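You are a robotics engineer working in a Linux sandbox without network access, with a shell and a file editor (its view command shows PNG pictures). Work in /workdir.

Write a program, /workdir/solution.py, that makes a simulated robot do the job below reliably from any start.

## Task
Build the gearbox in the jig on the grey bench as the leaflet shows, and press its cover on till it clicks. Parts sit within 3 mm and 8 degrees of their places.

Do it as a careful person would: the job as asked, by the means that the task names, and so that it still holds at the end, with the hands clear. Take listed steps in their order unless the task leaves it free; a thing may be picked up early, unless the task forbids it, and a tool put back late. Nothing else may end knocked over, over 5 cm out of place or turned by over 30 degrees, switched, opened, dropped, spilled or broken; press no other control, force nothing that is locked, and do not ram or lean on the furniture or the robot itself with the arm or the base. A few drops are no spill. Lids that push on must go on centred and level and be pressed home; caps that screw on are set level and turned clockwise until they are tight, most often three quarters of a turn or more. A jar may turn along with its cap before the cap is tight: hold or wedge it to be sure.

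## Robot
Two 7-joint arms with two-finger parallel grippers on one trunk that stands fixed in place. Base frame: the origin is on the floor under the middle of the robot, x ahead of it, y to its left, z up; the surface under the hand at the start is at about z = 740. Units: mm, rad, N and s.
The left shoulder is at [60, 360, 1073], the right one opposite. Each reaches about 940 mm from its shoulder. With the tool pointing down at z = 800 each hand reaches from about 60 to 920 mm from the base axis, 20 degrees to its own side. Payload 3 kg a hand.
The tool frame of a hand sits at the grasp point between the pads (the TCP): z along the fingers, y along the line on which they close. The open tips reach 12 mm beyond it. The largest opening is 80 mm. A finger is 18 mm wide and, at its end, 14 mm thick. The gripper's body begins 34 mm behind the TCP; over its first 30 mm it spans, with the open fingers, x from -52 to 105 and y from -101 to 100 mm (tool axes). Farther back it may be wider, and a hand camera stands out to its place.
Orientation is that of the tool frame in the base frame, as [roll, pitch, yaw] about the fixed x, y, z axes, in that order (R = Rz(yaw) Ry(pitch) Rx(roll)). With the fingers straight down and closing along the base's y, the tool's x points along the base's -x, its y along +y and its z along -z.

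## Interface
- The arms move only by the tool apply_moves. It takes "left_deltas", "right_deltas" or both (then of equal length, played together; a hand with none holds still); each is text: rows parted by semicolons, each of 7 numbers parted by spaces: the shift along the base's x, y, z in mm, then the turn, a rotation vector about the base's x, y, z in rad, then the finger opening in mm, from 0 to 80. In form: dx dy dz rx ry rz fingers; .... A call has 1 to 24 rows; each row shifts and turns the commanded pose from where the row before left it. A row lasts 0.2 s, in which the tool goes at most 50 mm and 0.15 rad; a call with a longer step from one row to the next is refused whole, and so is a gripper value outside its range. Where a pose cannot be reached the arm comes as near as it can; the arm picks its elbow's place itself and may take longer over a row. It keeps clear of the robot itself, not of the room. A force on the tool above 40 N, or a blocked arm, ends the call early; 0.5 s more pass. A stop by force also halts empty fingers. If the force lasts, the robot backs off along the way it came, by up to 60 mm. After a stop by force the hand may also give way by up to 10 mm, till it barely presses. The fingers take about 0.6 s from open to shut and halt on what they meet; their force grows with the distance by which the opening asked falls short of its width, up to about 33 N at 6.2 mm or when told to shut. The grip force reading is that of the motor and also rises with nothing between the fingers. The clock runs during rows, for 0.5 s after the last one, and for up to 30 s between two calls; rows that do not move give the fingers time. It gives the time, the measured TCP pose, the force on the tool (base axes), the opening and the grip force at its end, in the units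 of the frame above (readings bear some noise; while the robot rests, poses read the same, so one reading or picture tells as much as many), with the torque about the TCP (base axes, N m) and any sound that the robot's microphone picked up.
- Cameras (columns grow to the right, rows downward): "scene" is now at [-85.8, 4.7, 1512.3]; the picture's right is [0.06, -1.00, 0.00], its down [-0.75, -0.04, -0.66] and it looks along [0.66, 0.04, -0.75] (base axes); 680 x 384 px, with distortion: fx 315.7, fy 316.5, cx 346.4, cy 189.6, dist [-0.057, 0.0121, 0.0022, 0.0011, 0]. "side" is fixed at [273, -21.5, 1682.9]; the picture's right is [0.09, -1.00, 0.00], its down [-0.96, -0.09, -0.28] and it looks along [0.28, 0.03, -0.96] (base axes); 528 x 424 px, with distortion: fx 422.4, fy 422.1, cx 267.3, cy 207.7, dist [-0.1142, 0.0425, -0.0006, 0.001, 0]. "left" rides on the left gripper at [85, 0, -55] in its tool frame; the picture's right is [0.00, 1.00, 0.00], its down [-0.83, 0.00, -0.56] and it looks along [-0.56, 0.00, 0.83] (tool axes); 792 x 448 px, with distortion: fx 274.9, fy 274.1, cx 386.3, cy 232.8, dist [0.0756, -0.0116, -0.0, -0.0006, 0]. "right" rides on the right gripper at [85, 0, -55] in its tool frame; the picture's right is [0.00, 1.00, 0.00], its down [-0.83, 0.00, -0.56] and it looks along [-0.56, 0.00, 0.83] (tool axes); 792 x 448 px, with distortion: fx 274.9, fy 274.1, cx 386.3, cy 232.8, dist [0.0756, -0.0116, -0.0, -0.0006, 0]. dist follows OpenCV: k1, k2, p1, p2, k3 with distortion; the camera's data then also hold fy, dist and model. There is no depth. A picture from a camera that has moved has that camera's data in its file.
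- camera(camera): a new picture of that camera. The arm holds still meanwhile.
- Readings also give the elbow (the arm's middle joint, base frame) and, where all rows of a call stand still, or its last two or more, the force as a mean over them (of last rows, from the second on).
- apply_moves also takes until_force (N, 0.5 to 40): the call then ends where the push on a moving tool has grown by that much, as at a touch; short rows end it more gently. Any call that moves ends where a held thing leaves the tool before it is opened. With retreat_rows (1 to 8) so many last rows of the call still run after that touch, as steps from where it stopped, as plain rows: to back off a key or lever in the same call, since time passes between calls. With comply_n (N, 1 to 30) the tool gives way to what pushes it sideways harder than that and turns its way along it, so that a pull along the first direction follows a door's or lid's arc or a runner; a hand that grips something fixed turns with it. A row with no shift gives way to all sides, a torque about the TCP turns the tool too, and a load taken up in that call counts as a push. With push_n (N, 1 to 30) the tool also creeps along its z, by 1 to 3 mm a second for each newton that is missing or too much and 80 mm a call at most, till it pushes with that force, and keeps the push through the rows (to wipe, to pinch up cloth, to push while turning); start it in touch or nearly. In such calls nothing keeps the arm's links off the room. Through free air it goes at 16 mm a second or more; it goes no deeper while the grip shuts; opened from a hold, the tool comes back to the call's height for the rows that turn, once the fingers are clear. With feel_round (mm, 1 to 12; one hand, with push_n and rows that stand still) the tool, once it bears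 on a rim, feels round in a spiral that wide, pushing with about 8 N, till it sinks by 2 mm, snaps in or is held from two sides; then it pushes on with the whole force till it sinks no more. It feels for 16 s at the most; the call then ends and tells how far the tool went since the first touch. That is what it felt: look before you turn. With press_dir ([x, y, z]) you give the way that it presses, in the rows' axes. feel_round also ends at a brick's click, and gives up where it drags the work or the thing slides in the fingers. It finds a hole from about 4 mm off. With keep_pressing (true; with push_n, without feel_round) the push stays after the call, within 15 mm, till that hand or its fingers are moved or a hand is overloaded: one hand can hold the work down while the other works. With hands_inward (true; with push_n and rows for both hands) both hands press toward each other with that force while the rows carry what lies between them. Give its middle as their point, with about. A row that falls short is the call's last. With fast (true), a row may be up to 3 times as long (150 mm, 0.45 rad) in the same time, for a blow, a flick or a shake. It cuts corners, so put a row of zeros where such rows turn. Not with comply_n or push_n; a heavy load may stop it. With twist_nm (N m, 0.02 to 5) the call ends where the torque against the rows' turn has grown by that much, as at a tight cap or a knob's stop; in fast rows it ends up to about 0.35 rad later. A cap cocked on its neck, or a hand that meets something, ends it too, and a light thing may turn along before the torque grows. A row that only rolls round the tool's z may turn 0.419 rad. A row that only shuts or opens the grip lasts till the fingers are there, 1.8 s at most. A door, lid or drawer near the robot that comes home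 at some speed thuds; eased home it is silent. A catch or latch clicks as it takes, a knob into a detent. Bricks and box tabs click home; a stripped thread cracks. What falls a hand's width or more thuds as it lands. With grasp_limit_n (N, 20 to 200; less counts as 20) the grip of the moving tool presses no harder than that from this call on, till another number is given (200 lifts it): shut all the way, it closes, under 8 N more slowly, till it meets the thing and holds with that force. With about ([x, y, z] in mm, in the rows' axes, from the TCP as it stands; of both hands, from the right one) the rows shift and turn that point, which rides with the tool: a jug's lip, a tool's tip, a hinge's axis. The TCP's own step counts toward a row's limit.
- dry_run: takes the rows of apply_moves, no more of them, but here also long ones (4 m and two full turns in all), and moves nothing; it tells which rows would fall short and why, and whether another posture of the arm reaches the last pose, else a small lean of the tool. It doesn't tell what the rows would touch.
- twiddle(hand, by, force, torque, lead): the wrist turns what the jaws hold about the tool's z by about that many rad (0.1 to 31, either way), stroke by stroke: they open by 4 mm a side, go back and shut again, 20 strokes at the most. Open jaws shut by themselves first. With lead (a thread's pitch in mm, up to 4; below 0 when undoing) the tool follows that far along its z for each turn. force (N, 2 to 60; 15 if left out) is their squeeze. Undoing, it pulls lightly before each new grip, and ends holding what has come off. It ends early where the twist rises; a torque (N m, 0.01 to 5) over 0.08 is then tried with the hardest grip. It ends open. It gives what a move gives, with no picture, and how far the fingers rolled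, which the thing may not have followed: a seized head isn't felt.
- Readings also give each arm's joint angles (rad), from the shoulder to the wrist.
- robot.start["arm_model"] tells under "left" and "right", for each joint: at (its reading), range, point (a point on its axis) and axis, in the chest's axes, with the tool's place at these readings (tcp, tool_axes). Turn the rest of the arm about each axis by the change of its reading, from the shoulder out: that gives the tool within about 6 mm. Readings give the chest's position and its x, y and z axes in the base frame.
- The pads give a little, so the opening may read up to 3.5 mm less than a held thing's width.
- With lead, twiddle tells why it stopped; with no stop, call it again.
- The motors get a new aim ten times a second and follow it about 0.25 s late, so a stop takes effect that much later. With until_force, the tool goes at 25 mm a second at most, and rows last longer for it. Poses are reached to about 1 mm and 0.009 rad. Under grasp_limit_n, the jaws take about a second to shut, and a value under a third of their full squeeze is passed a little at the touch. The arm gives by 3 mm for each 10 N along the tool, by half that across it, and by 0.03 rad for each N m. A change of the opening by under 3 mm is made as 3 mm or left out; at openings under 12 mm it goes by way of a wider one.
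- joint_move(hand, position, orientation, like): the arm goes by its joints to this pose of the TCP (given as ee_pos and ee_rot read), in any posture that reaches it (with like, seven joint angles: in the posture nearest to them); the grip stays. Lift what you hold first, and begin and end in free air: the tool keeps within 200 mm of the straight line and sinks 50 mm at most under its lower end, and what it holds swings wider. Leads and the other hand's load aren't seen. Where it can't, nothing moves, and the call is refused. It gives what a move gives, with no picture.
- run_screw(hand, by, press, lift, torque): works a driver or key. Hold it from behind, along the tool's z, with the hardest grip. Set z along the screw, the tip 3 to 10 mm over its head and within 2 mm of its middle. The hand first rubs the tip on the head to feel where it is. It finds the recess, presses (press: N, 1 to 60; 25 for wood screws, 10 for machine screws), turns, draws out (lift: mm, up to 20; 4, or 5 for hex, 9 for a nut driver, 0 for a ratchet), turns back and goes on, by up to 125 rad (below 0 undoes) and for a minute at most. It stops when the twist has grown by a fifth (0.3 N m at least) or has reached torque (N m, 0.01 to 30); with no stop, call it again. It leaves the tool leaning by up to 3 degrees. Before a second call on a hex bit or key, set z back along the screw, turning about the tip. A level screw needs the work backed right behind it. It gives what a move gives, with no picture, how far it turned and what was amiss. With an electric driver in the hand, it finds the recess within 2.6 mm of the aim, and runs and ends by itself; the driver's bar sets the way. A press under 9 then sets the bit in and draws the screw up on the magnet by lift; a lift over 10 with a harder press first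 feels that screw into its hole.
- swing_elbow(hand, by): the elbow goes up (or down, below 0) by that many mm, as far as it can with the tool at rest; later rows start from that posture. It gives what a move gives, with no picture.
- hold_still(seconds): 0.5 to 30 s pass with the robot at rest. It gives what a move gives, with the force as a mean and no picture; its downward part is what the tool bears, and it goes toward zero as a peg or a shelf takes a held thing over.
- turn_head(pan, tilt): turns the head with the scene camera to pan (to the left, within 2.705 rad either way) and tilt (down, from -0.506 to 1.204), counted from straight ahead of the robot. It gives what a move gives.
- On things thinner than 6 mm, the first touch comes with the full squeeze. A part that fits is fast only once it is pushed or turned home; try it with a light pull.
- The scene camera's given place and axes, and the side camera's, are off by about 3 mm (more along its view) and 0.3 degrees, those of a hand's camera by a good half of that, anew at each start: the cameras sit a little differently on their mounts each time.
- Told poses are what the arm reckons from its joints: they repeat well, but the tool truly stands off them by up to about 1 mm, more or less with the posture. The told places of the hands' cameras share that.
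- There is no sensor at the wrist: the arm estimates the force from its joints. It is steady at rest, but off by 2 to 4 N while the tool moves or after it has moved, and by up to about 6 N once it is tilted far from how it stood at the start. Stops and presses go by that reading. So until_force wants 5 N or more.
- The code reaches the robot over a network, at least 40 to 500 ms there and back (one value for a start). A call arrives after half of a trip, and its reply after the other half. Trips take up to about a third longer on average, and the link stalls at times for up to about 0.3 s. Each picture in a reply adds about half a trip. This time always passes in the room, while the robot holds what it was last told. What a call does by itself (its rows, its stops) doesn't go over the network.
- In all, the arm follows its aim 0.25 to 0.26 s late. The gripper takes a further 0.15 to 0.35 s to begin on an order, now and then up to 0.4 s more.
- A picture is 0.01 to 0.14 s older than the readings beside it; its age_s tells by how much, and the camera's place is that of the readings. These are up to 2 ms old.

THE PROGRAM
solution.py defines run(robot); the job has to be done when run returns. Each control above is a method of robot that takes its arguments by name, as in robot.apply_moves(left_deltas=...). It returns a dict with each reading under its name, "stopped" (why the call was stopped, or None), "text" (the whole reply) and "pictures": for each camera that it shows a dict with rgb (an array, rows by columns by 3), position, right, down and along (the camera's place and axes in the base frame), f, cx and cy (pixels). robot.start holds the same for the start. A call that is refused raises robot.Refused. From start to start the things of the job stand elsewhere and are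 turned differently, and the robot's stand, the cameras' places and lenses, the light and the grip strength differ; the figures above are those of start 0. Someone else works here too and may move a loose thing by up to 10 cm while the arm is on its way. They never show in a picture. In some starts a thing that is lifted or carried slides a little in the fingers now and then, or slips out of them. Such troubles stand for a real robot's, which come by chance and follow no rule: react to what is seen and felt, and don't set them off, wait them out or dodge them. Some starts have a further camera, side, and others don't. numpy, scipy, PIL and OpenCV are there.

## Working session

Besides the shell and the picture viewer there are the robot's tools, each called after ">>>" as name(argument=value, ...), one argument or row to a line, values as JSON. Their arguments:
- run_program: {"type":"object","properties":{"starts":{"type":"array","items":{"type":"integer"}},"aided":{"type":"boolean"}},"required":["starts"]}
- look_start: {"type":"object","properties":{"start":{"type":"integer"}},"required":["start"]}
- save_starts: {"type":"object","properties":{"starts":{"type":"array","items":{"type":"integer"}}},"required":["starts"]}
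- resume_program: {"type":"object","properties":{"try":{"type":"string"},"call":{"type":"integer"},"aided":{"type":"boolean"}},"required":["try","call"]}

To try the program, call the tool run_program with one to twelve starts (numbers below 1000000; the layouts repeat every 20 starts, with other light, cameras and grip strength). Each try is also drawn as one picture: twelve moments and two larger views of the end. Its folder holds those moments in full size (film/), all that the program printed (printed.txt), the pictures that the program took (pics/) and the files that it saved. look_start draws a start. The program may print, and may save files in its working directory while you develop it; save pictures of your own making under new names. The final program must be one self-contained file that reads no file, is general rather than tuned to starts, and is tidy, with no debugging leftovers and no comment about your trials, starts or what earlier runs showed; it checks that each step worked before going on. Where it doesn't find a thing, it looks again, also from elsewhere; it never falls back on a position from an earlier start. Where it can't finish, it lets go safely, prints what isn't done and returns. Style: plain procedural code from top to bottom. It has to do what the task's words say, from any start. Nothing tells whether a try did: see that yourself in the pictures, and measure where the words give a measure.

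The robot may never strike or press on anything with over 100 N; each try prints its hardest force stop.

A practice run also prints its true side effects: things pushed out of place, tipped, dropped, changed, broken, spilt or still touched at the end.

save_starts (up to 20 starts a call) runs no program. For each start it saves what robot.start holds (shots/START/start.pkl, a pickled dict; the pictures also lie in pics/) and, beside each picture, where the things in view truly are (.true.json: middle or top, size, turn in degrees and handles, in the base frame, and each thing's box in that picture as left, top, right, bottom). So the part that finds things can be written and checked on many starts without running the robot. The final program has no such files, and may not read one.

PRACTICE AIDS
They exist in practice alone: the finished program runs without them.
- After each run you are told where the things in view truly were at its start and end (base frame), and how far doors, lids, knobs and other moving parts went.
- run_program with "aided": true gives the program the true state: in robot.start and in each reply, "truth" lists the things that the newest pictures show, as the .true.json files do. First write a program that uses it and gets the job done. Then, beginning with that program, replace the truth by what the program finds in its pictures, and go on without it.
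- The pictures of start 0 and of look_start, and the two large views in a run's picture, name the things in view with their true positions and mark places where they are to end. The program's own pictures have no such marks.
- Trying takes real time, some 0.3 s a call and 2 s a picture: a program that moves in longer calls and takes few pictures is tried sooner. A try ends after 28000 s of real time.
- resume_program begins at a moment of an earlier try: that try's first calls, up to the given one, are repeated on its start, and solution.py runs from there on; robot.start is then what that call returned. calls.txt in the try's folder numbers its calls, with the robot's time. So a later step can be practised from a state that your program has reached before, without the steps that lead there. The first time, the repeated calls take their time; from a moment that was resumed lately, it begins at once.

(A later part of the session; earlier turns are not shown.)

```bash
cd /workdir; wc -l dev/*.py solution.py; cat build.sh; cat dev/core.py
```

```text
    40 dev/bundle.py
    61 dev/bundle2.py
   350 dev/core.py
    34 dev/data.py
    53 dev/dbg.py
    39 dev/e1.py
    18 dev/e2.py
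    17 dev/e3.py
    31 dev/e4.py
    18 dev/e5.py
    29 dev/e6.py
    20 dev/e7.py
   158 dev/find.py
    13 dev/fix.py
    30 dev/geo.py
    59 dev/lib0.py
    76 dev/log.py
    18 dev/mont.py
   208 dev/motion.py
   266 dev/plan.py
    92 dev/shape.py
    12 dev/show.py
   307 dev/task.py
    25 dev/tune.py
    33 dev/viz.py
     6 dev/x.py
  1365 solution.py
  3378 total
cd /workdir; cat dev/core.py dev/find.py dev/plan.py dev/motion.py dev/task.py dev/log.py $@ > solution.py; python -c "import solution"
from functools import lru_cache
from itertools import product, takewhile

import cv2
import numpy as np
from scipy import ndimage
from scipy.spatial import ConvexHull
from scipy.spatial.transform import Rotation


# ---------------------------------------------------------------- frames

def shift(x=0.0, y=0.0, z=0.0):
    frame = np.eye(4)
    frame[:3, 3] = x, y, z
    return frame


def spin(vector):
    frame = np.eye(4)
    frame[:3, :3] = Rotation.from_rotvec(vector).as_matrix()
    return frame


@lru_cache(maxsize=2000)
def turn(axis, degrees):
    return spin(np.radians(degrees) * np.eye(3)["xyz".index(axis)])


def inverse(frame):
    return np.linalg.inv(frame)


def carry(frame, points):
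    return np.asarray(points, float) @ frame[:3, :3].T + frame[:3, 3]


def nudged(frame, step):
    """The frame shifted by step[:3] (mm) and turned by step[3:] (rad) in its own axes."""
    return frame @ shift(*step[:3]) @ spin(step[3:])


def difference(frame, other):
    """The step that nudges frame to other."""
    between = inverse(frame) @ other
    return np.r_[between[:3, 3], Rotation.from_matrix(between[:3, :3]).as_rotvec()]


def unit(vectors):
    return vectors / np.maximum(np.linalg.norm(vectors, axis=-1, keepdims=True), 1e-9)


def heading(vector):
    return np.degrees(np.arctan2(vector[1], vector[0]))


# ---------------------------------------------------------------- shapes

def solid(colour, corners):
    """A convex piece of a model. Pieces without a colour only hide what is behind them."""
    hull = ConvexHull(corners)
    return {"colour": colour, "corners": corners[np.sort(hull.vertices)], "planes": np.unique(hull.equations.round(6), axis=0)}


def block(colour, xs, ys, zs):
    return solid(colour, np.array([[x, y, z] for x in xs for y in ys for z in zs], float))


def rod(colour, axis, ends, radius, flat=99.0, sides=20):
    angles = (np.arange(sides) + 0.5) * 2 * np.pi / sides
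    corners = np.array([[end, radius * np.cos(a), np.clip(radius * np.sin(a), -flat, flat)]
                        for end in ends for a in angles])
    return solid(colour, corners if axis == "x" else corners[:, [1, 0, 2]])


def gear(colour, *wheels):
    return [rod(colour, "y", ends, radius) for ends, radius in wheels] + [rod("steel", "y", (-10, 10), 0.75, sides=8)]


def placed(model, frame):
    """The model's pieces, moved by frame."""
    back = inverse(frame)
    return [{"colour": piece["colour"], "corners": carry(frame, piece["corners"]), "planes": piece["planes"] @ back}
            for piece in model]


def corners_of(model):
    return np.vstack([piece["corners"] for piece in model])


def lowest(model, frame):
    return carry(frame, corners_of(model))[:, 2].min()


def distances(points, pieces):
    """How far each point lies outside the nearest of the pieces; below 0 it is inside."""
    return np.min([(points @ piece["planes"][:, :3].T + piece["planes"][:, 3]).max(axis=-1) for piece in pieces], axis=0)


def both_sides(colour, xs, ys, zs):
    return [block(colour, xs, side * np.array(ys), zs) for side in (1, -1)]


MODELS = {
    "motor": [rod("blue", "x", (-14.9, -10.7), 10, 7.5, 32), rod("steel", "x", (-10.7, 9.7), 10, 7.5, 32),
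              rod("steel", "x", (12, 16), 2.6, sides=12)],
    "crown gear": gear("yellow", ((4.0, 6.2), 6.9), ((-5.3, 4.0), 3.2)),
    "spur gear": gear("blue", ((-4.7, -2.4), 4.9), ((-7.5, -4.7), 2.4)),
    "cam gear": gear("green", ((-7.6, -5.1), 5.85), ((-5.1, -1.5), 3.1), ((-1.5, 4.6), 4.0)),
    "plunger": [rod("white", "x", (-15, 0), 3.8), block("white", (0, 4), (-3.4, 3.4), (-3.7, 3.5)),
                block("white", (4, 12.6), (-3.25, 3.25), (-3.7, -0.2)),
                block("white", (12.6, 15), (-3.25, 3.25), (-3.7, 2.7))],
    "lever": [rod("black", "y", (-3.2, 3.2), 3.65), block("black", (-8.5, 18.6), (-1.75, 1.75), (-1.75, 1.75)),
              block("black", (14.3, 18.6), (-1.75, 1.75), (0, 7.9)),
              block("black", (-1.8, 1.8), (-1.75, 1.75), (-9.4, 0))],
    "cover": [block("orange", (-54.9, 17.2), (-12, 12), (0, 8.5)),
              solid("orange", np.array([[x, side * y, z] for x in (10, 54.9) for side in (1, -1)
                                        for y, z in ((9.4, 0), (9.4, 4.6), (7, 8.3), (3.5, 9.4))]))],
}

# The housing's frame lies in the middle of its rim: x toward the narrow end, z up. The seats and the kit count from it.
SEATS = {"motor": shift(-37.6, 0, -3.2), "crown gear": shift(-17.5, 0, -2.2), "spur gear": shift(-9, 0, -2.2),
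         "cam gear": shift(-0.5, 0, -2.2), "plunger": shift(36, 0, -6) @ turn("z", 180),
         "lever": shift(12.6, 5.2, -3), "cover": shift()}
HOUSING = [block("orange", (-54.8, 17.3), (-11.8, 11.8), (-12, 0)), block("orange", (0, 54.8), (-9.2, 9.2), (-12, 0))]
WALLS = (both_sides("orange", (-54.8, 17.4), (10.8, 12), (-12, 0)) + both_sides("orange", (-26, 17), (8.5, 9.5), (-12, 0))
         + both_sides("orange", (17.4, 54.8), (8.1, 9.4), (-12, 0))
         + [block("orange", (-54.8, 17.3), (-12, 12), (-12, -11)), block("orange", (0, 54.8), (-9.4, 9.4), (-12, -11)),
            block("orange", (-54.8, -53.6), (-12, 12), (-12, 0)), block("orange", (53.6, 54.8), (-9.4, 9.4), (-12, 0))])
JIG = ([block("tan", (-77, 77), (-30, 30), (-20, -12))]
       + both_sides("tan", (-63, 18), (12.5, 21), (-12, -4)) + both_sides("tan", (18, 63), (10, 21), (-12, -4))
       + [block("tan", end * np.array((55.5, 63)), (-21, 21), (-12, -4)) for end in (1, -1)]
       + [block("", end * np.array((52, 56)), (-5.5, 5.5), (-12, 0.2)) for end in (1, -1)])
RACK_SLOTS = np.array([(x, -40, 0) for x in (-217, -175, -133)])
GEAR_RACK = [block("black", (-245, -105), (-60, -20), (-20, -17))] + [
    block("black", (x - 4, x + 4), (y - 0.6, y + 0.6), (-17, 2.1)) for x in RACK_SLOTS[:, 0] for y in (-49, -31)]
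HOLDERS = [block("tan", *sides) for sides in (
    ((110, 220), (-60, -20), (-20, -17)), ((128, 152), (-43, -37), (-17, -6.7)), ((178, 189), (-45, -35), (-17, 0)),
    ((195, 201), (-44, -36), (-17, 0)), ((115, 215), (53, 67), (-20, -17)), ((121, 129), (43, 77), (-20, -10)),
    ((201, 209), (43, 77), (-20, -10)))]
KIT = JIG + GEAR_RACK + HOLDERS

# A leaflet's frame lies in the middle of its foot, with x pointing behind it.
LEAFLET = [solid("paper", np.array([[x, y, z] for y in (-210, 210) for x, z in ((0, 5), (131, 264), (193, 5))], float))]
BENCH = 740.0
RIM = BENCH + 20


# ---------------------------------------------------------------- cameras

DOWN = turn("y", 180)
TIP = 12.4
MOUNT = shift(85, 0, -55) @ turn("y", -34.2) @ turn("z", 90)

# Straight edges of a finger's black pad as its hand's camera sees them; y counts from the pad's face.
PAD_EDGES = [((8.9, 8.0, 9.33), (8.9, 2.0, 9.33)), ((-7.22, 0.06, 10.85), (-8.78, 0.33, 9.31)),
             ((-8.76, -0.09, 1.85), (-8.85, 0.04, -4.15)), ((-8.76, 1.25, -5.53), (-8.23, 6.75, -5.95)),
             ((-5.87, 7.92, -6.05), (4.62, 7.89, -6.11)), ((8.87, 9.34, -2.83), (8.75, 9.36, 7.26))]


def project(view, points):
    local = carry(view["from_world"], points)
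    depth = np.maximum(local[..., 2], 1.0)
    x, y = local[..., 0] / depth, local[..., 1] / depth
    k1, k2, p1, p2, k3 = view["dist"]
    r2 = np.minimum(x * x + y * y, 4.0)
    k = 1 + r2 * (k1 + r2 * (k2 + r2 * k3))
    return np.stack([view["f"] * (x * k + 2 * p1 * x * y + p2 * (r2 + 2 * x * x)) + view["cx"],
                     view["fy"] * (y * k + p1 * (r2 + 2 * y * y) + 2 * p2 * x * y) + view["cy"]], -1)


def in_picture(view, pixels, margin=3):
    rows, columns = view["rgb"].shape[:2]
    return np.all((pixels >= margin) & (pixels < [columns - margin, rows - margin]), axis=-1)


def sample(image, pixels):
    pixels = pixels.astype(np.float32)
    return cv2.remap(image, pixels[..., 0], pixels[..., 1], cv2.INTER_CUBIC)


def fingers(gap):
    return (both_sides("", (-9.3, 9.3), (gap / 2 - 0.2, gap / 2 + 14), (-6.3, 11.4))
            + both_sides("", (-11, 11), (gap / 2 + 4, gap / 2 + 28), (-34, -6.3)))


def make_view(picture, camera, blockers=()):
    view = {key: picture[key] for key in ("rgb", "f", "fy", "cx", "cy", "dist")}
    view.update(camera=camera, from_world=inverse(camera), blockers=list(blockers), maps={})
    return view


COLOUR_WEIGHTS = {"blue": (-1, 0, 1), "green": (-0.5, 1, -0.5), "yellow": (0.5, 0.5, -1), "orange": (1, -1, 0),
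                  "black": (-1 / 3, -1 / 3, -1 / 3), "white": (0, 0, 1), "steel": (1 / 3, 1 / 3, 1 / 3),
                  "paper": (1 / 3, 1 / 3, 1 / 3), "tan": (0.5, 0.5, -1), "not blue": (1, 0, -1)}


def colour_map(view, colour):
    """A picture that is brighter on things of this colour than around them."""
    if colour not in view["maps"]:
        rgb = view["rgb"].astype(np.float32)
        if colour == "not orange":
            view["maps"][colour] = 450 * (rgb[..., 1] - rgb[..., 0]) / (rgb[..., 0] + rgb[..., 1] + 200)
        else:
            view["maps"][colour] = rgb @ np.array(COLOUR_WEIGHTS[colour], np.float32)
    return view["maps"][colour]


def contrast(inner, outer):
    """The colour map that best tells a thing from what lies behind it."""
    if outer == "orange":
        return "not orange"
    return "not blue" if (inner, outer) == ("steel", "blue") else inner


def find_edges(image, pixels, normals, reach, rises_too=False):
    """Where the image drops most along each normal: the offsets in pixels, and the drops."""
    steps = np.arange(-reach - 1.5, reach + 1.6, 0.5)
    line = pixels[:, None] + steps[None, :, None] * normals[:, None]
    across = normals[:, None, ::-1] * [-1, 1]
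    profile = sum(sample(image, line + k * across) for k in (-1, 0, 1)) / 3
    drop = (profile[:, :-4] + profile[:, 1:-3] - profile[:, 3:-1] - profile[:, 4:]) / 2
    drop = np.abs(drop) if rises_too else drop
    steps = steps[2:-2]
    best = np.argmax((drop * np.exp(-0.5 * (steps / (1.2 * reach)) ** 2))[:, 1:-1], axis=1) + 1
    before, peak, after = (drop[np.arange(len(pixels)), best + k] for k in (-1, 0, 1))
    fine = np.clip(0.5 * (before - after) / np.minimum(before - 2 * peak + after, -1e-6), -1, 1)
    return steps[best] + 0.5 * fine, peak


def first_hits(pieces, origin, rays):
    """The index of the piece that each ray meets first, or -1."""
    nearest, which = np.full(len(rays), np.inf), np.full(len(rays), -1)
    for index, piece in enumerate(pieces):
        planes = piece["planes"]
        slope = rays @ planes[:, :3].T
        reach = -(planes[:, :3] @ origin + planes[:, 3]) / np.where(np.abs(slope) < 1e-12, 1e-12, slope)
        enter = np.where(slope < 0, reach, -np.inf).max(axis=1)
        hit = (enter < np.where(slope >= 0, reach, np.inf).min(axis=1)) & (enter > 0) & (enter < nearest)
        nearest[hit], which[hit] = enter[hit], index
    return which


def outline(model, frame, view, around, spacing):
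    """Points along the model's visible outline: places, normals in the picture, colours inside and outside."""
    pieces = placed(model, frame) + view["blockers"] + list(around)
    eye = view["camera"][:3, 3]
    starts, ends, owners = [], [], []
    for index, piece in enumerate(pieces[:len(model)]):
        if piece["colour"]:
            ring = cv2.convexHull(project(view, piece["corners"]).astype(np.float32), returnPoints=False).ravel()
            starts.append(piece["corners"][ring])
            ends.append(piece["corners"][np.roll(ring, -1)])
            owners += [index] * len(ring)
    starts, ends, owners = np.vstack(starts), np.vstack(ends), np.array(owners)
    lengths = np.linalg.norm(ends - starts, axis=1)
    marks = np.arange(spacing / 2, lengths.sum(), spacing)
    edge = np.searchsorted(np.cumsum(lengths), marks)
    along = unit(ends - starts)[edge]
    points = ends[edge] - along * (np.cumsum(lengths)[edge] - marks)[:, None]
    owners = owners[edge]
    middles = np.array([piece["corners"].mean(axis=0) for piece in pieces[:len(model)]])
    outward = unit(np.cross(along, points - eye))
    outward *= np.sign(np.sum(outward * (points - middles[owners]), axis=1))[:, None]
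    inside, beside, beyond = first_hits(
        pieces, eye, np.vstack([points + step * outward - eye for step in (-0.05, 0.1, 0.6)])).reshape(3, -1)
    colours = np.array([piece["colour"] for piece in pieces] + [""])
    pixels = project(view, points)
    keep = ((inside == owners) & (colours[beside] != colours[owners]) & (colours[beside] == colours[beyond])
            & in_picture(view, pixels))
    normals = unit(project(view, points + 0.01 * along) - pixels)[:, ::-1] * [-1, 1]
    normals *= np.sign(np.sum(normals * (project(view, points + 0.01 * outward) - pixels), axis=1))[:, None]
    return points[keep], normals[keep], colours[owners][keep], colours[beside][keep]


def edge_misfits(model, frame, view, around, reach, spacing):
    """For each outline point: how far off its edge is seen (px), how sure that is, and how a nudge moves it."""
    points, normals, inner, outer = outline(model, frame, view, around, spacing)
    pixels = project(view, points)
    misfits, weights = np.zeros(len(points)), np.zeros(len(points))
    for colour, other in set(zip(inner, outer)):
        chosen = (inner == colour) & (outer == other)
        kind = contrast(colour, other)
        misfits[chosen], drops = find_edges(colour_map(view, kind), pixels[chosen], normals[chosen], reach, kind == "steel")
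        weights[chosen] = np.clip((drops - 5) / 12, 0, 1)
    local = carry(inverse(frame), points)
    slopes = np.stack([np.sum(normals * (project(view, carry(nudged(frame, step), local)) - pixels), axis=1) / 1e-3
                       for step in 1e-3 * np.eye(6)], axis=1)
    return misfits, weights, slopes


# A picture has to show so many mm of a thing's outline to count in full.
TELLING_OUTLINE = 35


def fit(model, guess, views, leeway, reaches=(6, 4, 2.5, 2, 2), around=(), spacing=0.6, start=None):
    """Lays the model's outline on the edges in the views.

    leeway: how far the frame may differ from the guess along (mm) and about (degrees) its own axes.
    Returns the frame and the share of the outline that lies on edges.
    """
    stiffness = np.diag(1 / (np.array(leeway, float) * np.r_[1, 1, 1, np.radians([1, 1, 1])]) ** 2)
    frame, share = guess if start is None else start, 0.0
    for reach in reaches:
        misfits, weights, slopes = map(np.concatenate, zip(*[
            edge_misfits(model, frame, view, around, reach, spacing) for view in views]))
        if len(misfits) < 8:
            return frame, 0.0
        drift, step = difference(guess, frame), np.zeros(6)
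        for width in (reach, reach / 2, reach / 4):
            trust = weights / (1 + ((misfits - slopes @ step) / width) ** 2)
            step = np.linalg.solve(slopes.T * trust @ slopes + stiffness, slopes.T * trust @ misfits - stiffness @ drift)
        frame = nudged(frame, step)
        on_edges = weights * (np.abs(misfits - slopes @ step) < 1.25)
        share = on_edges.sum() / max(len(on_edges), len(views) * TELLING_OUTLINE / spacing)
    return frame, share


def pad_misfits(picture, mount, gap, reach):
    """How far the pads' edges are seen off their expected places, how sure that is, and how a nudge moves them."""
    view = make_view(picture, mount)
    starts, ends = (np.array(PAD_EDGES)[:, k] + [0, gap / 2, 0] for k in (0, 1))
    points = np.vstack(np.linspace(starts, ends, 7))
    along = np.tile(ends - starts, (7, 1))
    points, along = np.vstack([points, points * [1, -1, 1]]), np.vstack([-along, along * [1, -1, 1]])
    pixels = project(view, points)
    normals = unit(project(view, points + 0.001 * along) - pixels)[:, ::-1] * [1, -1]
    misfits, drops = find_edges(colour_map(view, "black"), pixels, normals, reach)
    slopes = np.stack([np.sum(normals * (project(make_view(picture, nudged(mount, step)), points) - pixels), axis=1)
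                       for step in 1e-3 * np.eye(6)], axis=1) / 1e-3
    return misfits, np.clip((drops - 5) / 15, 0, 1), slopes


def fit_mount(shots):
    """The camera's true place on the hand, from pictures of the fingers at known openings, and how well it fits."""
    stiffness = np.diag(0.1 / np.r_[2, 2, 5, np.radians([0.3, 0.3, 0.3])] ** 2)
    results = []
    for depth in (0, -5, 5):
        mount = MOUNT @ shift(z=depth)
        for reach in (10, 7, 4, 2, 2):
            misfits, weights, slopes = map(np.concatenate, zip(*[
                pad_misfits(picture, mount, gap, reach) for picture, gap in shots]))
            drift, step = difference(MOUNT, mount), np.zeros(6)
            for width in (reach, reach / 2, reach / 5):
                trust = weights / (1 + ((misfits - slopes @ step) / width) ** 2)
                step = np.linalg.solve(slopes.T * trust @ slopes + stiffness,
                                       slopes.T * trust @ misfits - stiffness @ drift)
            mount = nudged(mount, step)
        results.append((mount, np.mean(weights * (np.abs(misfits) < 0.6))))
    return max(results, key=lambda result: result[1])
```

```bash
cd /workdir; cat dev/find.py
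```

```text
# ---------------------------------------------------------------- finding things

# Lowest and highest brightness, red over green, blue over green and saturation, counted against the bench's grey.
COLOUR_RANGES = {"blue": ((0.2, 0, 1.3, 0), (2, 0.9, 99, 1)), "green": ((0.2, 0, 0, 0), (2, 0.72, 0.85, 1)),
                 "yellow": ((0.3, 1.1, 0, 0), (2, 1.55, 0.5, 1)), "orange": ((0.3, 1.7, 0, 0), (2, 99, 0.8, 1)),
                 "white": ((1.25, 0.9, 0.9, 0), (9, 1.1, 1.1, 1)), "black": ((0, 0.8, 0.8, 0), (0.52, 1.2, 1.25, 1)),
                 "any": ((0.2, 0, 0, 0.35), (2, 99, 99, 1))}

# The ways in which each part may lie, as turns about its x and y.
POSTURES = {"motor": [(0, 0), (0, 22), (0, -22)], "crown gear": [(20.5, 0), (0, 0), (-58, 0)], "spur gear": [(0, 0), (-18.5, 0), (38, 0)],
            "cam gear": [(0, 0), (-11, 0), (65, 0)], "plunger": [(0, 0), (90, 0), (-90, 0), (180, 0)],
            "lever": [(0, 25), (0, 0), (0, 50), (55, 15), (-55, 15), (90, 0), (-90, 0), (180, -15)], "cover": [(0, 0), (30, 0), (-30, 0)]}

WORK_MIDDLE, WORK_REACH = np.array([620, 0]), np.array([270, 450])


def colour_marks(view, colour, known):
    """2 on pixels of this colour, 0 on those that the fingers or known things of this colour cover, else 1."""
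    light = view["rgb"] / np.median(view["rgb"], axis=(0, 1)) + 1e-3
    traits = np.dstack([light.mean(axis=2), light[..., 0] / light[..., 1], light[..., 2] / light[..., 1],
                        np.ptp(light, axis=2) / light.max(axis=2)])
    marks = 1 + cv2.inRange(traits, *COLOUR_RANGES[colour]) // 255
    for piece in view["blockers"] + [piece for piece in known if colour in (piece["colour"], "any")]:
        ring = cv2.convexHull(project(view, piece["corners"]).round().astype(np.int32))
        cv2.fillConvexPoly(marks, ring, 0)
        cv2.polylines(marks, [ring], True, 0, 5)
    return marks


def blobs(colour, views, middle, reach, step, known):
    """Clouds of points just above the bench that have this colour in most views that show them."""
    lines = [np.arange(-half, half, step) + centre for centre, half in zip(middle, reach)]
    grid = np.stack(np.meshgrid(*lines, np.arange(BENCH + 2, RIM + 6, 3), indexing="ij"), -1).astype(np.float32)
    flat = grid.reshape(len(grid), -1, 3)
    seen, votes = np.zeros((2, *flat.shape[:2]), np.uint8)
    for view in views:
        marks = cv2.dilate(colour_marks(view, colour, known), np.ones((3, 3), np.uint8))
        found = cv2.remap(marks, project(view, flat).astype(np.float32), None, cv2.INTER_NEAREST)
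        seen += found > 0
        votes += found > 1
    labels, _ = ndimage.label(((votes >= 2) & (votes >= 0.7 * seen)).reshape(grid.shape[:3]), np.ones((3, 3, 3)))
    return [grid[box][labels[box] == index + 1].astype(float) for index, box in enumerate(ndimage.find_objects(labels))]


def long_axis(cloud):
    return np.linalg.eigh(np.cov(cloud[:, :2].T, bias=True))[1][:, -1]


def best_views(views, point, count):
    """The nearest views that show the point."""
    eyes = [view["camera"][:3, 3] for view in views]
    showing = [(np.linalg.norm(point - eye), index) for index, (view, eye) in enumerate(zip(views, eyes))
               if in_picture(view, project(view, point), 15) and first_hits(view["blockers"], eye, [point - eye])[0] < 0]
    return [views[index] for _, index in sorted(showing)[:count]]


def find_leaflets(head_view, views):
    """The frames of the two leaflets: where a bright sheet of their size best stands out from the bench."""
    rim = [(0, y, 5) for y in np.linspace(-195, 195, 14)] + [(x, y, 5 + 2 * x) for y in (-210, 210) for x in (10, 20, 30)]
    inward = np.array([(2.7, 0, 5.4)] * 14 + [(0, 6, 0)] * 3 + [(0, -6, 0)] * 3)
    feet = np.stack(np.meshgrid(np.arange(600, 1050, 5), np.arange(-950, 700, 8), [BENCH]), -1).reshape(-1, 1, 3)
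    yaws, scores = np.arange(-24, 25, 2), []
    for yaw in yaws:
        inner, outer = (sample(colour_map(head_view, "paper"), project(head_view, feet + carry(turn("z", yaw), rim + step)))
                        for step in (inward, -inward))
        scores.append(np.clip(inner - outer, -10, 25).mean(axis=1) * (outer.min(axis=1) > 0))
    scores, frames = np.array(scores), []
    for _ in range(2):
        which, where = np.unravel_index(np.argmax(scores), scores.shape)
        guess = shift(*feet[where, 0]) @ turn("z", yaws[which])
        if scores.max() > 10:
            frames.append(fit(LEAFLET, guess, [head_view] + views, (10, 10, 0.1, 0.1, 0.1, 3), (5, 3, 2), spacing=8)[0])
        scores[:, np.abs(feet[:, 0, 1] - guess[1, 3]) < 400] = 0
    return frames


def find_bench_edge(head_view):
    """The x of the bench's front edge: the first place, coming from the jig, where the picture turns dark."""
    xs = np.arange(470, 100, -2)
    grid = np.stack(np.meshgrid(xs, np.arange(-150, 151, 10), [BENCH]), -1)[:, :, 0]
    light = np.median(sample(colour_map(head_view, "white"), project(head_view, grid)), axis=0)
    return xs[np.argmax(np.r_[light[:-1] < 0.7 * np.median(light[:20]), True])]


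def find_kit(views):
    """The frame of the jig with its holders, and how well it fits."""
    results = [(None, 0.0)]
    for cloud in blobs("orange", views, WORK_MIDDLE, WORK_REACH, 3, []):
        middle, along = cloud.mean(axis=0), long_axis(cloud)
        lengths = (cloud[:, :2] - middle[:2]) @ along
        if 90 < np.ptp(lengths) < 150:
            for way in (along, -along):
                guess = shift(*middle[:2] + along * (lengths.min() + lengths.max()) / 2, RIM) @ turn("z", heading(way))
                results.append(fit(KIT + HOUSING, guess, views, (9, 9, 0.1, 0.1, 0.1, 5), (10, 8, 5, 3, 2), spacing=5))
    return max(results, key=lambda result: result[1])


def find_clutter(views, known):
    """Upright prisms round the other colourful things on the bench."""
    clouds = [cloud for cloud in blobs("any", views, WORK_MIDDLE, WORK_REACH + 100, 4, known)
              if len(cloud) > 50 and np.median(distances(cloud, known)) > 20]
    return [solid("", np.vstack([cloud * [1, 1, 0] + [x, y, z] for x, y in product((-2, 2), repeat=2)
                                 for z in (BENCH, BENCH + 38)])) for cloud in clouds]


def levelled(name, frame):
    """The same pose, but a gear's frame is turned about its axle till its x is level."""
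    return frame @ spin([0, np.arctan2(frame[2, 0], frame[2, 2]), 0]) if "gear" in name else frame


def possible(model, frame, around):
    """Whether a part could lie like this, without being sunk into the bench or into other things."""
    sunk = distances(carry(frame, corners_of(model)), around) < -1.5
    return lowest(model, frame) > BENCH - 4 and sunk.mean() < 0.1


def lies_flat(name, middle, around):
    """The motor, whose grey outline tells little on the bench, can only lie flat where nothing props it up."""
    return name == "motor" and distances(middle, around) > 17


def pose_in(name, cloud, views, around):
    """The part's pose that best explains a cloud of its colour, and how well it does."""
    model = MODELS[name]
    coloured = corners_of([piece for piece in model if piece["colour"] == model[0]["colour"]])
    centre, middle = ((points.min(axis=0) + points.max(axis=0)) / 2 for points in (coloured, cloud))
    views = best_views(views, middle, 3)
    if len(views) < 2:
        return None, 0.0
    wide = 4 * views[0]["f"] / np.linalg.norm(middle - views[0]["camera"][:3, 3])
    tilt = 0.3 if lies_flat(name, middle, around) else 8
    rough = []
    for roll, pitch in POSTURES[name][:1 if tilt < 1 else None]:
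        for yaw in heading(long_axis(cloud)) + np.arange(0, 360, 180 if name == "cover" else 30):
            guess = shift(*middle) @ turn("z", yaw) @ turn("y", pitch) @ turn("x", roll) @ shift(*-centre)
            height = lowest(model, guess) - BENCH
            for sink in (0, height) if 2 < abs(height) < 12 else (0,):
                rough.append(fit(model, shift(z=-sink) @ guess, views, (5, 5, 5, tilt, tilt, 20),
                                 (wide, wide, wide / 2, 3), around, 1.5))
    rough.sort(key=lambda result: -result[1])
    results = [fit(model, frame, views, (3, 3, 3, tilt, tilt, 10), (4, 3, 2, 2), around) for frame, _ in rough[:5]]
    results = [(levelled(name, frame), share) for frame, share in results if possible(model, frame, around)]
    return max(results + [(None, 0.0)], key=lambda result: result[1])


def find_part(name, views, middle, reach, known):
    """The poses, best first, at which the views may show the part within reach of middle, each with how well it fits."""
    model = MODELS[name]
    size = np.ptp(corners_of(model), axis=0).max()
    step = 1.0 if max(reach) < 100 else 2.0
    results = []
    for cloud in blobs(model[0]["colour"], views, middle, reach, step, known):
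        extent = np.ptp(cloud[:, :2], axis=0).max()
        if len(cloud) * step ** 2 > 60 and size / 4 < extent < 1.2 * size + 16:
            results.append(pose_in(name, cloud, views, known))
    return sorted((result for result in results if result[1] > 0), key=lambda result: -result[1])
```

```bash
cd /workdir; cat dev/plan.py
```

```text
# ---------------------------------------------------------------- room for the hand

state = {}


SHOULDERS = {"left": np.array([60.0, 360.0, 1073.0]), "right": np.array([60.0, -360.0, 1073.0])}

# Boxes round the gripper's body, its camera and the wrist in the tool's axes, each with the distance that it is to keep.
BODY = [((-31, 31), (-70, 70), (-105, -34), 5), ((-22, 22), (-101, 101), (-105, -34), 5),
        ((-53, -28), (-18, 18), (-78, -42), 5), ((31, 110), (-22, 22), (-80, -45), 5),
        ((-50, 50), (-50, 50), (-270, -105), 8)]


@lru_cache
def hand_boxes(narrow, wide):
    """Middles, half sizes and margins of the hand's boxes, the fingers' first, as they sweep between two openings."""
    finger = [((-9.2, 9.2), (narrow / 2, wide / 2 + 14), (-6, TIP), 0),
              ((-11, 11), (narrow / 2 + 4, wide / 2 + 28), (-34, -6), 1.5)]
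    boxes = [(xs, side * np.array(ys), zs, margin) for xs, ys, zs, margin in finger for side in (1, -1)] + BODY
    spans = np.array([box[:3] for box in boxes], float)
    return spans.mean(axis=2), np.ptp(spans, axis=2) / 2, np.array([box[3] for box in boxes])


def bottoms(frame, gaps):
    """How low each of the hand's boxes reaches, with its margin."""
    middles, halves, margins = hand_boxes(*gaps)
    return carry(frame, middles)[:, 2] - halves @ np.abs(frame[2, :3]) - margins


def room(frame, gaps, pieces):
    """How many mm (5 at most) the hand has to spare at this pose, with the fingers anywhere between two openings."""
    middles, halves, margins = hand_boxes(*gaps)
    least, bottom = 5.0, bottoms(frame, gaps).min()
    for piece in state["bench"] + pieces:
        if least > -3 and piece["corners"][:, 2].max() + least > bottom:
            corners, normals = (piece["corners"] - frame[:3, 3]) @ frame[:3, :3], piece["planes"][:, :3] @ frame[:3, :3]
            if np.min(gaps_along(np.eye(3), corners, middles, halves) - margins) < least:
                axes = np.vstack([np.eye(3), normals, *np.cross(np.eye(3)[:, None], normals)])
                axes = unit(axes[np.linalg.norm(axes, axis=1) > 0.01])
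                least = min(least, np.min(gaps_along(axes, corners, middles, halves) - margins))
    return least


def gaps_along(axes, corners, middles, halves):
    """For each box, the widest gap between it and the corners along any of the axes."""
    spans, centres, radii = corners @ axes.T, middles @ axes.T, halves @ np.abs(axes).T
    return (np.maximum(spans.min(axis=0) - centres, centres - spans.max(axis=0)) - radii).max(axis=1)


def bench_from(edge):
    return [block("", (edge, 2000), (-2000, 2000), (0, BENCH))]


def wrist_angle(hand, frame):
    """How far the wrist is turned from the middle of its range at this pose, in degrees."""
    bearing = heading(frame[:3, 3] - SHOULDERS[hand])
    return (heading(frame[:3, 1]) - 90 - bearing + 45 * np.sign(SHOULDERS[hand][1]) + 180) % 360 - 180


def strain(hand, frame):
    """0 for an easy pose, 1 where the arm's reach or the wrist's range ends."""
    x, y, z = carry(inverse(frame), SHOULDERS[hand])
    stretch = np.hypot(np.hypot(x, y) - 88, z + 207)
    return max(0.0, (stretch - 640) / 70, (abs(wrist_angle(hand, frame)) - 110) / 42)


def known_things(without=None):
    """The kit, the housing's walls and the parts where they were last seen."""
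    pieces = placed(KIT + WALLS, state["housing"]) if "housing" in state else []
    for name, frame in state["parts"].items():
        if name != without:
            pieces += placed(MODELS[name], frame)
    return pieces


def obstacles(without=None):
    housing = placed(HOUSING, state["housing"]) if "housing" in state else []
    return state["leaflets"] + state["clutter"] + housing + known_things(without)


# ---------------------------------------------------------------- choosing a grip

def either_way(*angles):
    return [0] + [sign * angle for angle in angles for sign in (1, -1)]


def grips(sites, width, tips, pitches=(0,), rolls=(0,), spins=(0,), slants=(0,), seats=False, cost=0):
    """A family of grips on a part, as frames of the tool in the part's axes.

    The fingers close along a site's y, and tips is where their ends lie from it. Pitches and rolls lean the tool on
    the part for good. Spins about a gear's axle, and slants, which the pads square as they close, lean it only while
    it takes the part. Only the grips that hold the part true to its axes are used to seat it.
    """
    found = []
    for site, tip, pitch, roll, twirl, slant, flip in product(sites, tips, pitches, rolls, spins, slants, (0, 180)):
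        base = site @ turn("y", pitch) @ turn("x", roll)
        tail = shift(*tip) @ shift(z=TIP) @ turn("z", flip) @ DOWN
        lean = abs(pitch) / 12 * seats + abs(roll) / 6 + abs(twirl) / 24 + abs(slant) / 4
        found.append({"take": base @ turn("y", twirl) @ turn("x", slant) @ tail, "held": base @ tail, "seats": seats,
                      "width": width, "cost": cost + lean})
    return found


def gear_grips(middle, thickness, offset, heights, wheel, diameter):
    """Pinches on a gear's faces at these heights over its axle, and grips across its wheel."""
    pinches = [grips([shift(y=middle)], thickness, [(offset, 0, height)], spins=either_way(12, 24),
                     slants=either_way(7, 14, 20), seats=True, cost=cost) for height, cost in zip(heights, (0, 4))]
    across = [shift(y=wheel) @ ENDWISE]
    return (sum(pinches, []) + grips(across, diameter, [(-2, 0, -1.7)], seats=True, cost=3)
            + grips(across, diameter, [(0, 0, -2)], ANY_PITCH, cost=2))


ENDWISE = turn("z", 90)
ANY_PITCH = range(-180, 180, 6)
END_TIPS = [(0, 0, -2), (6, 0, -1.5), (-6, 0, -1.5)]
GRIPS = {
    "motor": grips([shift(-2)], 20, [(0, 0, -2)], either_way(6), seats=True)
    + grips([shift(-2), shift(3), shift(-7)], 20, [(0, 0, -2), (0, 0, -0.7)], either_way(6, 12), seats=True, cost=2)
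    + grips([shift(-2), shift(3), shift(-7)], 20, [(0, 0, -2), (0, 0, -0.7)], either_way(12, 24), either_way(12, 20))
    + grips([shift(0.5) @ ENDWISE], 31, [(0, 0, -3.5)], either_way(12, 24), cost=6),
    "crown gear": gear_grips(5.1, 2.2, 2, (3.6, 4.6), 5.1, 13.8),
    "spur gear": gear_grips(-3.55, 2.3, 4.5, (2.7, 3.2), -3.55, 9.8),
    "cam gear": gear_grips(-1.5, 12.2, 2, (1.8,), -6.35, 11.7),
    "plunger": grips([shift(2)], 7.5, [(0, 0, -0.5)], either_way(6, 12, 24), slants=either_way(10), seats=True)
    + grips([ENDWISE], 30, END_TIPS, ANY_PITCH, cost=2),
    "lever": grips([shift(2)], 6.4, [(0, 0, 0)], either_way(6, 12, 24), slants=either_way(10), seats=True)
    + grips([shift(5) @ ENDWISE], 27.1, END_TIPS, ANY_PITCH, cost=2)
    + sum((grips([shift(18.6, 0, 7.9) @ turn("y", -25) @ turn("z", skew) @ shift(-14.3) @ ENDWISE for skew in either_way(3, 6)],
                 28.6, [(side * (9.2 - depth), 0, -depth) for side in (1, -1)], range(-150, 151, 3), cost=26 - 14 * depth)
           for depth in (0.3, 0.8, 1.3)), [])
    + grips([shift(-2, 0, -2.9) @ turn("x", side) for side in (90, -90)], 13, [(0, 0, -2), (5, 0, -2), (-5, 0, -2)],
            either_way(6, 12, 24), cost=2),
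    "cover": grips([shift(-3, 0, 1.5), shift(-20, 0, 1.5)], 24, [(0, 0, 0), (0, 0, 2)], either_way(6),
                   slants=either_way(6, 12), seats=True)
    + grips([shift(-18.85, 7.7, 5) @ ENDWISE], 72.1, [(11.4, 0, -3.5)], range(-45, 1, 9), cost=4)
    + grips([shift(-18.85, -7.7, 5) @ ENDWISE], 72.1, [(-11.4, 0, -3.5)], range(0, 46, 9), cost=4),
}
# How far above its seat each part is let go at the least and at the most, in mm.
DROPS = {"motor": (5, 8), "crown gear": (4, 6), "spur gear": (4, 6), "cam gear": (4, 7.5), "plunger": (6, 9),
         "lever": (3, 6.5), "cover": (3, 5)}


def tightness(spare):
    """The cost of having only so many mm to spare."""
    return 2 * max(0.0, 2 - spare) + 6 * max(0.0, 1 - spare) if spare > 0.1 else np.inf


def way_to_take(frame, width, pieces):
    """The cost of coming to this pose with the fingers well open or only just open, and their openings shut and open."""
    ways = []
    for play in (3.5, 6):
        gaps = width, width + play
        spare = room(frame, gaps, pieces)
        if spare < 0.1:
            return min(ways + [(np.inf, gaps)])
        ways.append((6 - play + tightness(min(spare, room(frame @ shift(z=-12), gaps, pieces))), gaps))
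    return min(ways)


def hand_cost(hand, frame):
    """The cost of the arm's strain at this pose, and of the failures that it has had there."""
    load = strain(hand, frame)
    doubt = sum(cost for other, pose, cost in state["doubts"]
                if other == hand and np.all(np.abs(frame - pose)[:3] < [0.15, 0.15, 0.15, 8]))
    return 10 * load ** 2 + doubt if load < 1 else np.inf


def free_spots(name):
    """Two places with room all round for the part and the fingers: one near the jig, one by the bench's front edge."""
    size, pieces, spots = np.ptp(corners_of(MODELS[name]), axis=0).max(), obstacles(name), []
    edge = corners_of(state["bench"])[:, 0].min()
    for xs in (np.arange(edge + 130, 620, 10), [edge + 65]):
        grid = np.stack(np.meshgrid(xs, np.arange(-250, 251, 10), [BENCH + 2]), -1).reshape(-1, 3)
        clear = np.minimum(distances(grid, pieces), size / 2 + 70)
        spots.append(grid[np.argmax(clear - 0.05 * np.linalg.norm(grid - state["housing"][:3, 3], axis=1)), :2])
    return spots


@lru_cache
def rests(name):
    """The poses in which the part may be let go over the bench, each with its cost and the greatest fall (mm)."""
    rolls = either_way(4, 8, 16, 24)
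    ways = [(roll, 25, abs(roll) / 2, 4.5) for roll in either_way(3, 6)] if name == "lever" else [
        (roll, 0, abs(roll) / 2, 25) for roll in rolls]
    if name in ("lever", "plunger"):
        ways += [(side + roll, 0, 50 + abs(roll) / 2, 25) for side in (90, -90) for roll in rolls]
    frames = [(turn("y", pitch) @ turn("x", roll), cost, fall) for roll, pitch, cost, fall in ways]
    return [(shift(z=BENCH + 0.5 - lowest(MODELS[name], frame)) @ frame, cost, fall) for frame, cost, fall in frames]


def way_to_lay(name, hand, hold, spots, budget):
    """The cost of the best pose of the tool from which the part comes to lie free and well turned, and that pose.

    At the spot by the bench's edge only the fingers are over the bench, so the hand can lean further.
    """
    pieces, best = obstacles(name), (budget, None)
    seat_yaw = heading((state["housing"] @ SEATS[name])[:3, 0])
    for (spot, boxes, extra), (rest, cost, most) in product(zip(spots, (None, 4), (0, 8)), rests(name)):
        fall = max(0.0, BENCH + 0.5 - bottoms(rest @ hold["held"], hold["gaps"])[:boxes].min())
        for yaw in either_way(30, 60, 90, 120, 150) + [180]:
            total = cost + extra + fall / 3 + abs(yaw) / 45
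            if fall > most or total >= best[0]:
                break
            frame = shift(*spot, fall) @ turn("z", seat_yaw + yaw) @ rest @ hold["held"]
            total += hand_cost(hand, frame)
            if total < best[0] and room(frame, hold["gaps"], pieces) > 0.4:
                best = total, frame
    return best


def way_to_seat(name, hand, hold):
    """The cost of the lowest pose of the tool from which the part can drop into its seat, and that pose."""
    pieces, (least, most) = obstacles(name), DROPS[name]
    for drop in np.arange(least, most + 0.1, 0.5):
        frame = state["housing"] @ shift(z=drop) @ SEATS[name] @ hold["held"]
        if hand_cost(hand, frame) < np.inf and room(frame, hold["gaps"], pieces) > 0.5:
            return hand_cost(hand, frame) + drop - least, frame
    return np.inf, None


def surroundings(name):
    """The obstacles round the part. A gear in the rack tells best where the rack's posts are."""
    errors = state["parts"][name][:3, 3] - carry(state["housing"], RACK_SLOTS)
    error = errors[np.argmin(np.linalg.norm(errors, axis=1))]
    return placed(obstacles(name), shift(*error * (np.linalg.norm(error) < 3)))


def choose(name, preferred, may_seat):
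    """The best plan for bringing the part to its seat, or else to a free spot from which that can be done."""
    frame, pieces, spots = state["parts"][name], surroundings(name), free_spots(name)
    best = {"cost": np.inf}
    for seats, hold in product((True, False) if may_seat else (False,), sorted(GRIPS[name], key=lambda hold: hold["cost"])):
        take = frame @ hold["take"]
        cost = hold["cost"] + (0 if seats else 15) + 4 * (1 + take[2, 2])
        if cost >= best["cost"] or take[2, 2] > -0.6 or (seats and not hold["seats"]):
            continue
        extra, gaps = way_to_take(take, hold["width"], pieces)
        cost, hold = cost + extra, dict(hold, gaps=gaps)
        for hand in SHOULDERS:
            so_far = cost + hand_cost(hand, take) + (hand != preferred)
            if so_far < best["cost"]:
                rest, put = (way_to_seat(name, hand, hold) if seats
                             else way_to_lay(name, hand, hold, spots, best["cost"] - so_far))
                if put is not None and so_far + rest < best["cost"]:
                    best = dict(hold, cost=so_far + rest, hand=hand, take=take, put=put, seats=seats)
    return best if best["cost"] < np.inf else None


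def choose_nudge(name):
    """The hand, and the start and end of the stroke of its shut fingers, that best push the part into the open."""
    points, pieces, best = carry(state["parts"][name], corners_of(MODELS[name])), obstacles(name), (np.inf, None)
    top = points[:, 2].max()
    for course, depth in product(range(0, 360, 15), (2, 3.5, 5.5)):
        way = turn("z", course)[:3, 0]
        clear = [np.min(distances(points + far * way, pieces)) for far in (3, 10, 25)]
        caught = points[points[:, 2] > top - depth]
        behind = np.min((caught - caught.mean(axis=0)) @ way) - 11.5
        for hand, flip, aside in product(SHOULDERS, (0, 180), (0, 9, -9)) if min(clear) > -1.5 else ():
            start, end = (shift(*caught.mean(axis=0)[:2], top - depth + TIP) @ turn("z", course)
                          @ shift(behind + far, aside) @ turn("z", flip) @ DOWN for far in (0, 28))
            cost = hand_cost(hand, start) - min(clear[-1], 20) / 2 - 2 * depth + abs(aside) / 5
            if cost < best[0] and min(room(start + share * (end - start), (0, 0), pieces) for share in (0, 0.5, 1)) > 0.6:
                best = cost, (hand, start, end)
    return best[1]
```

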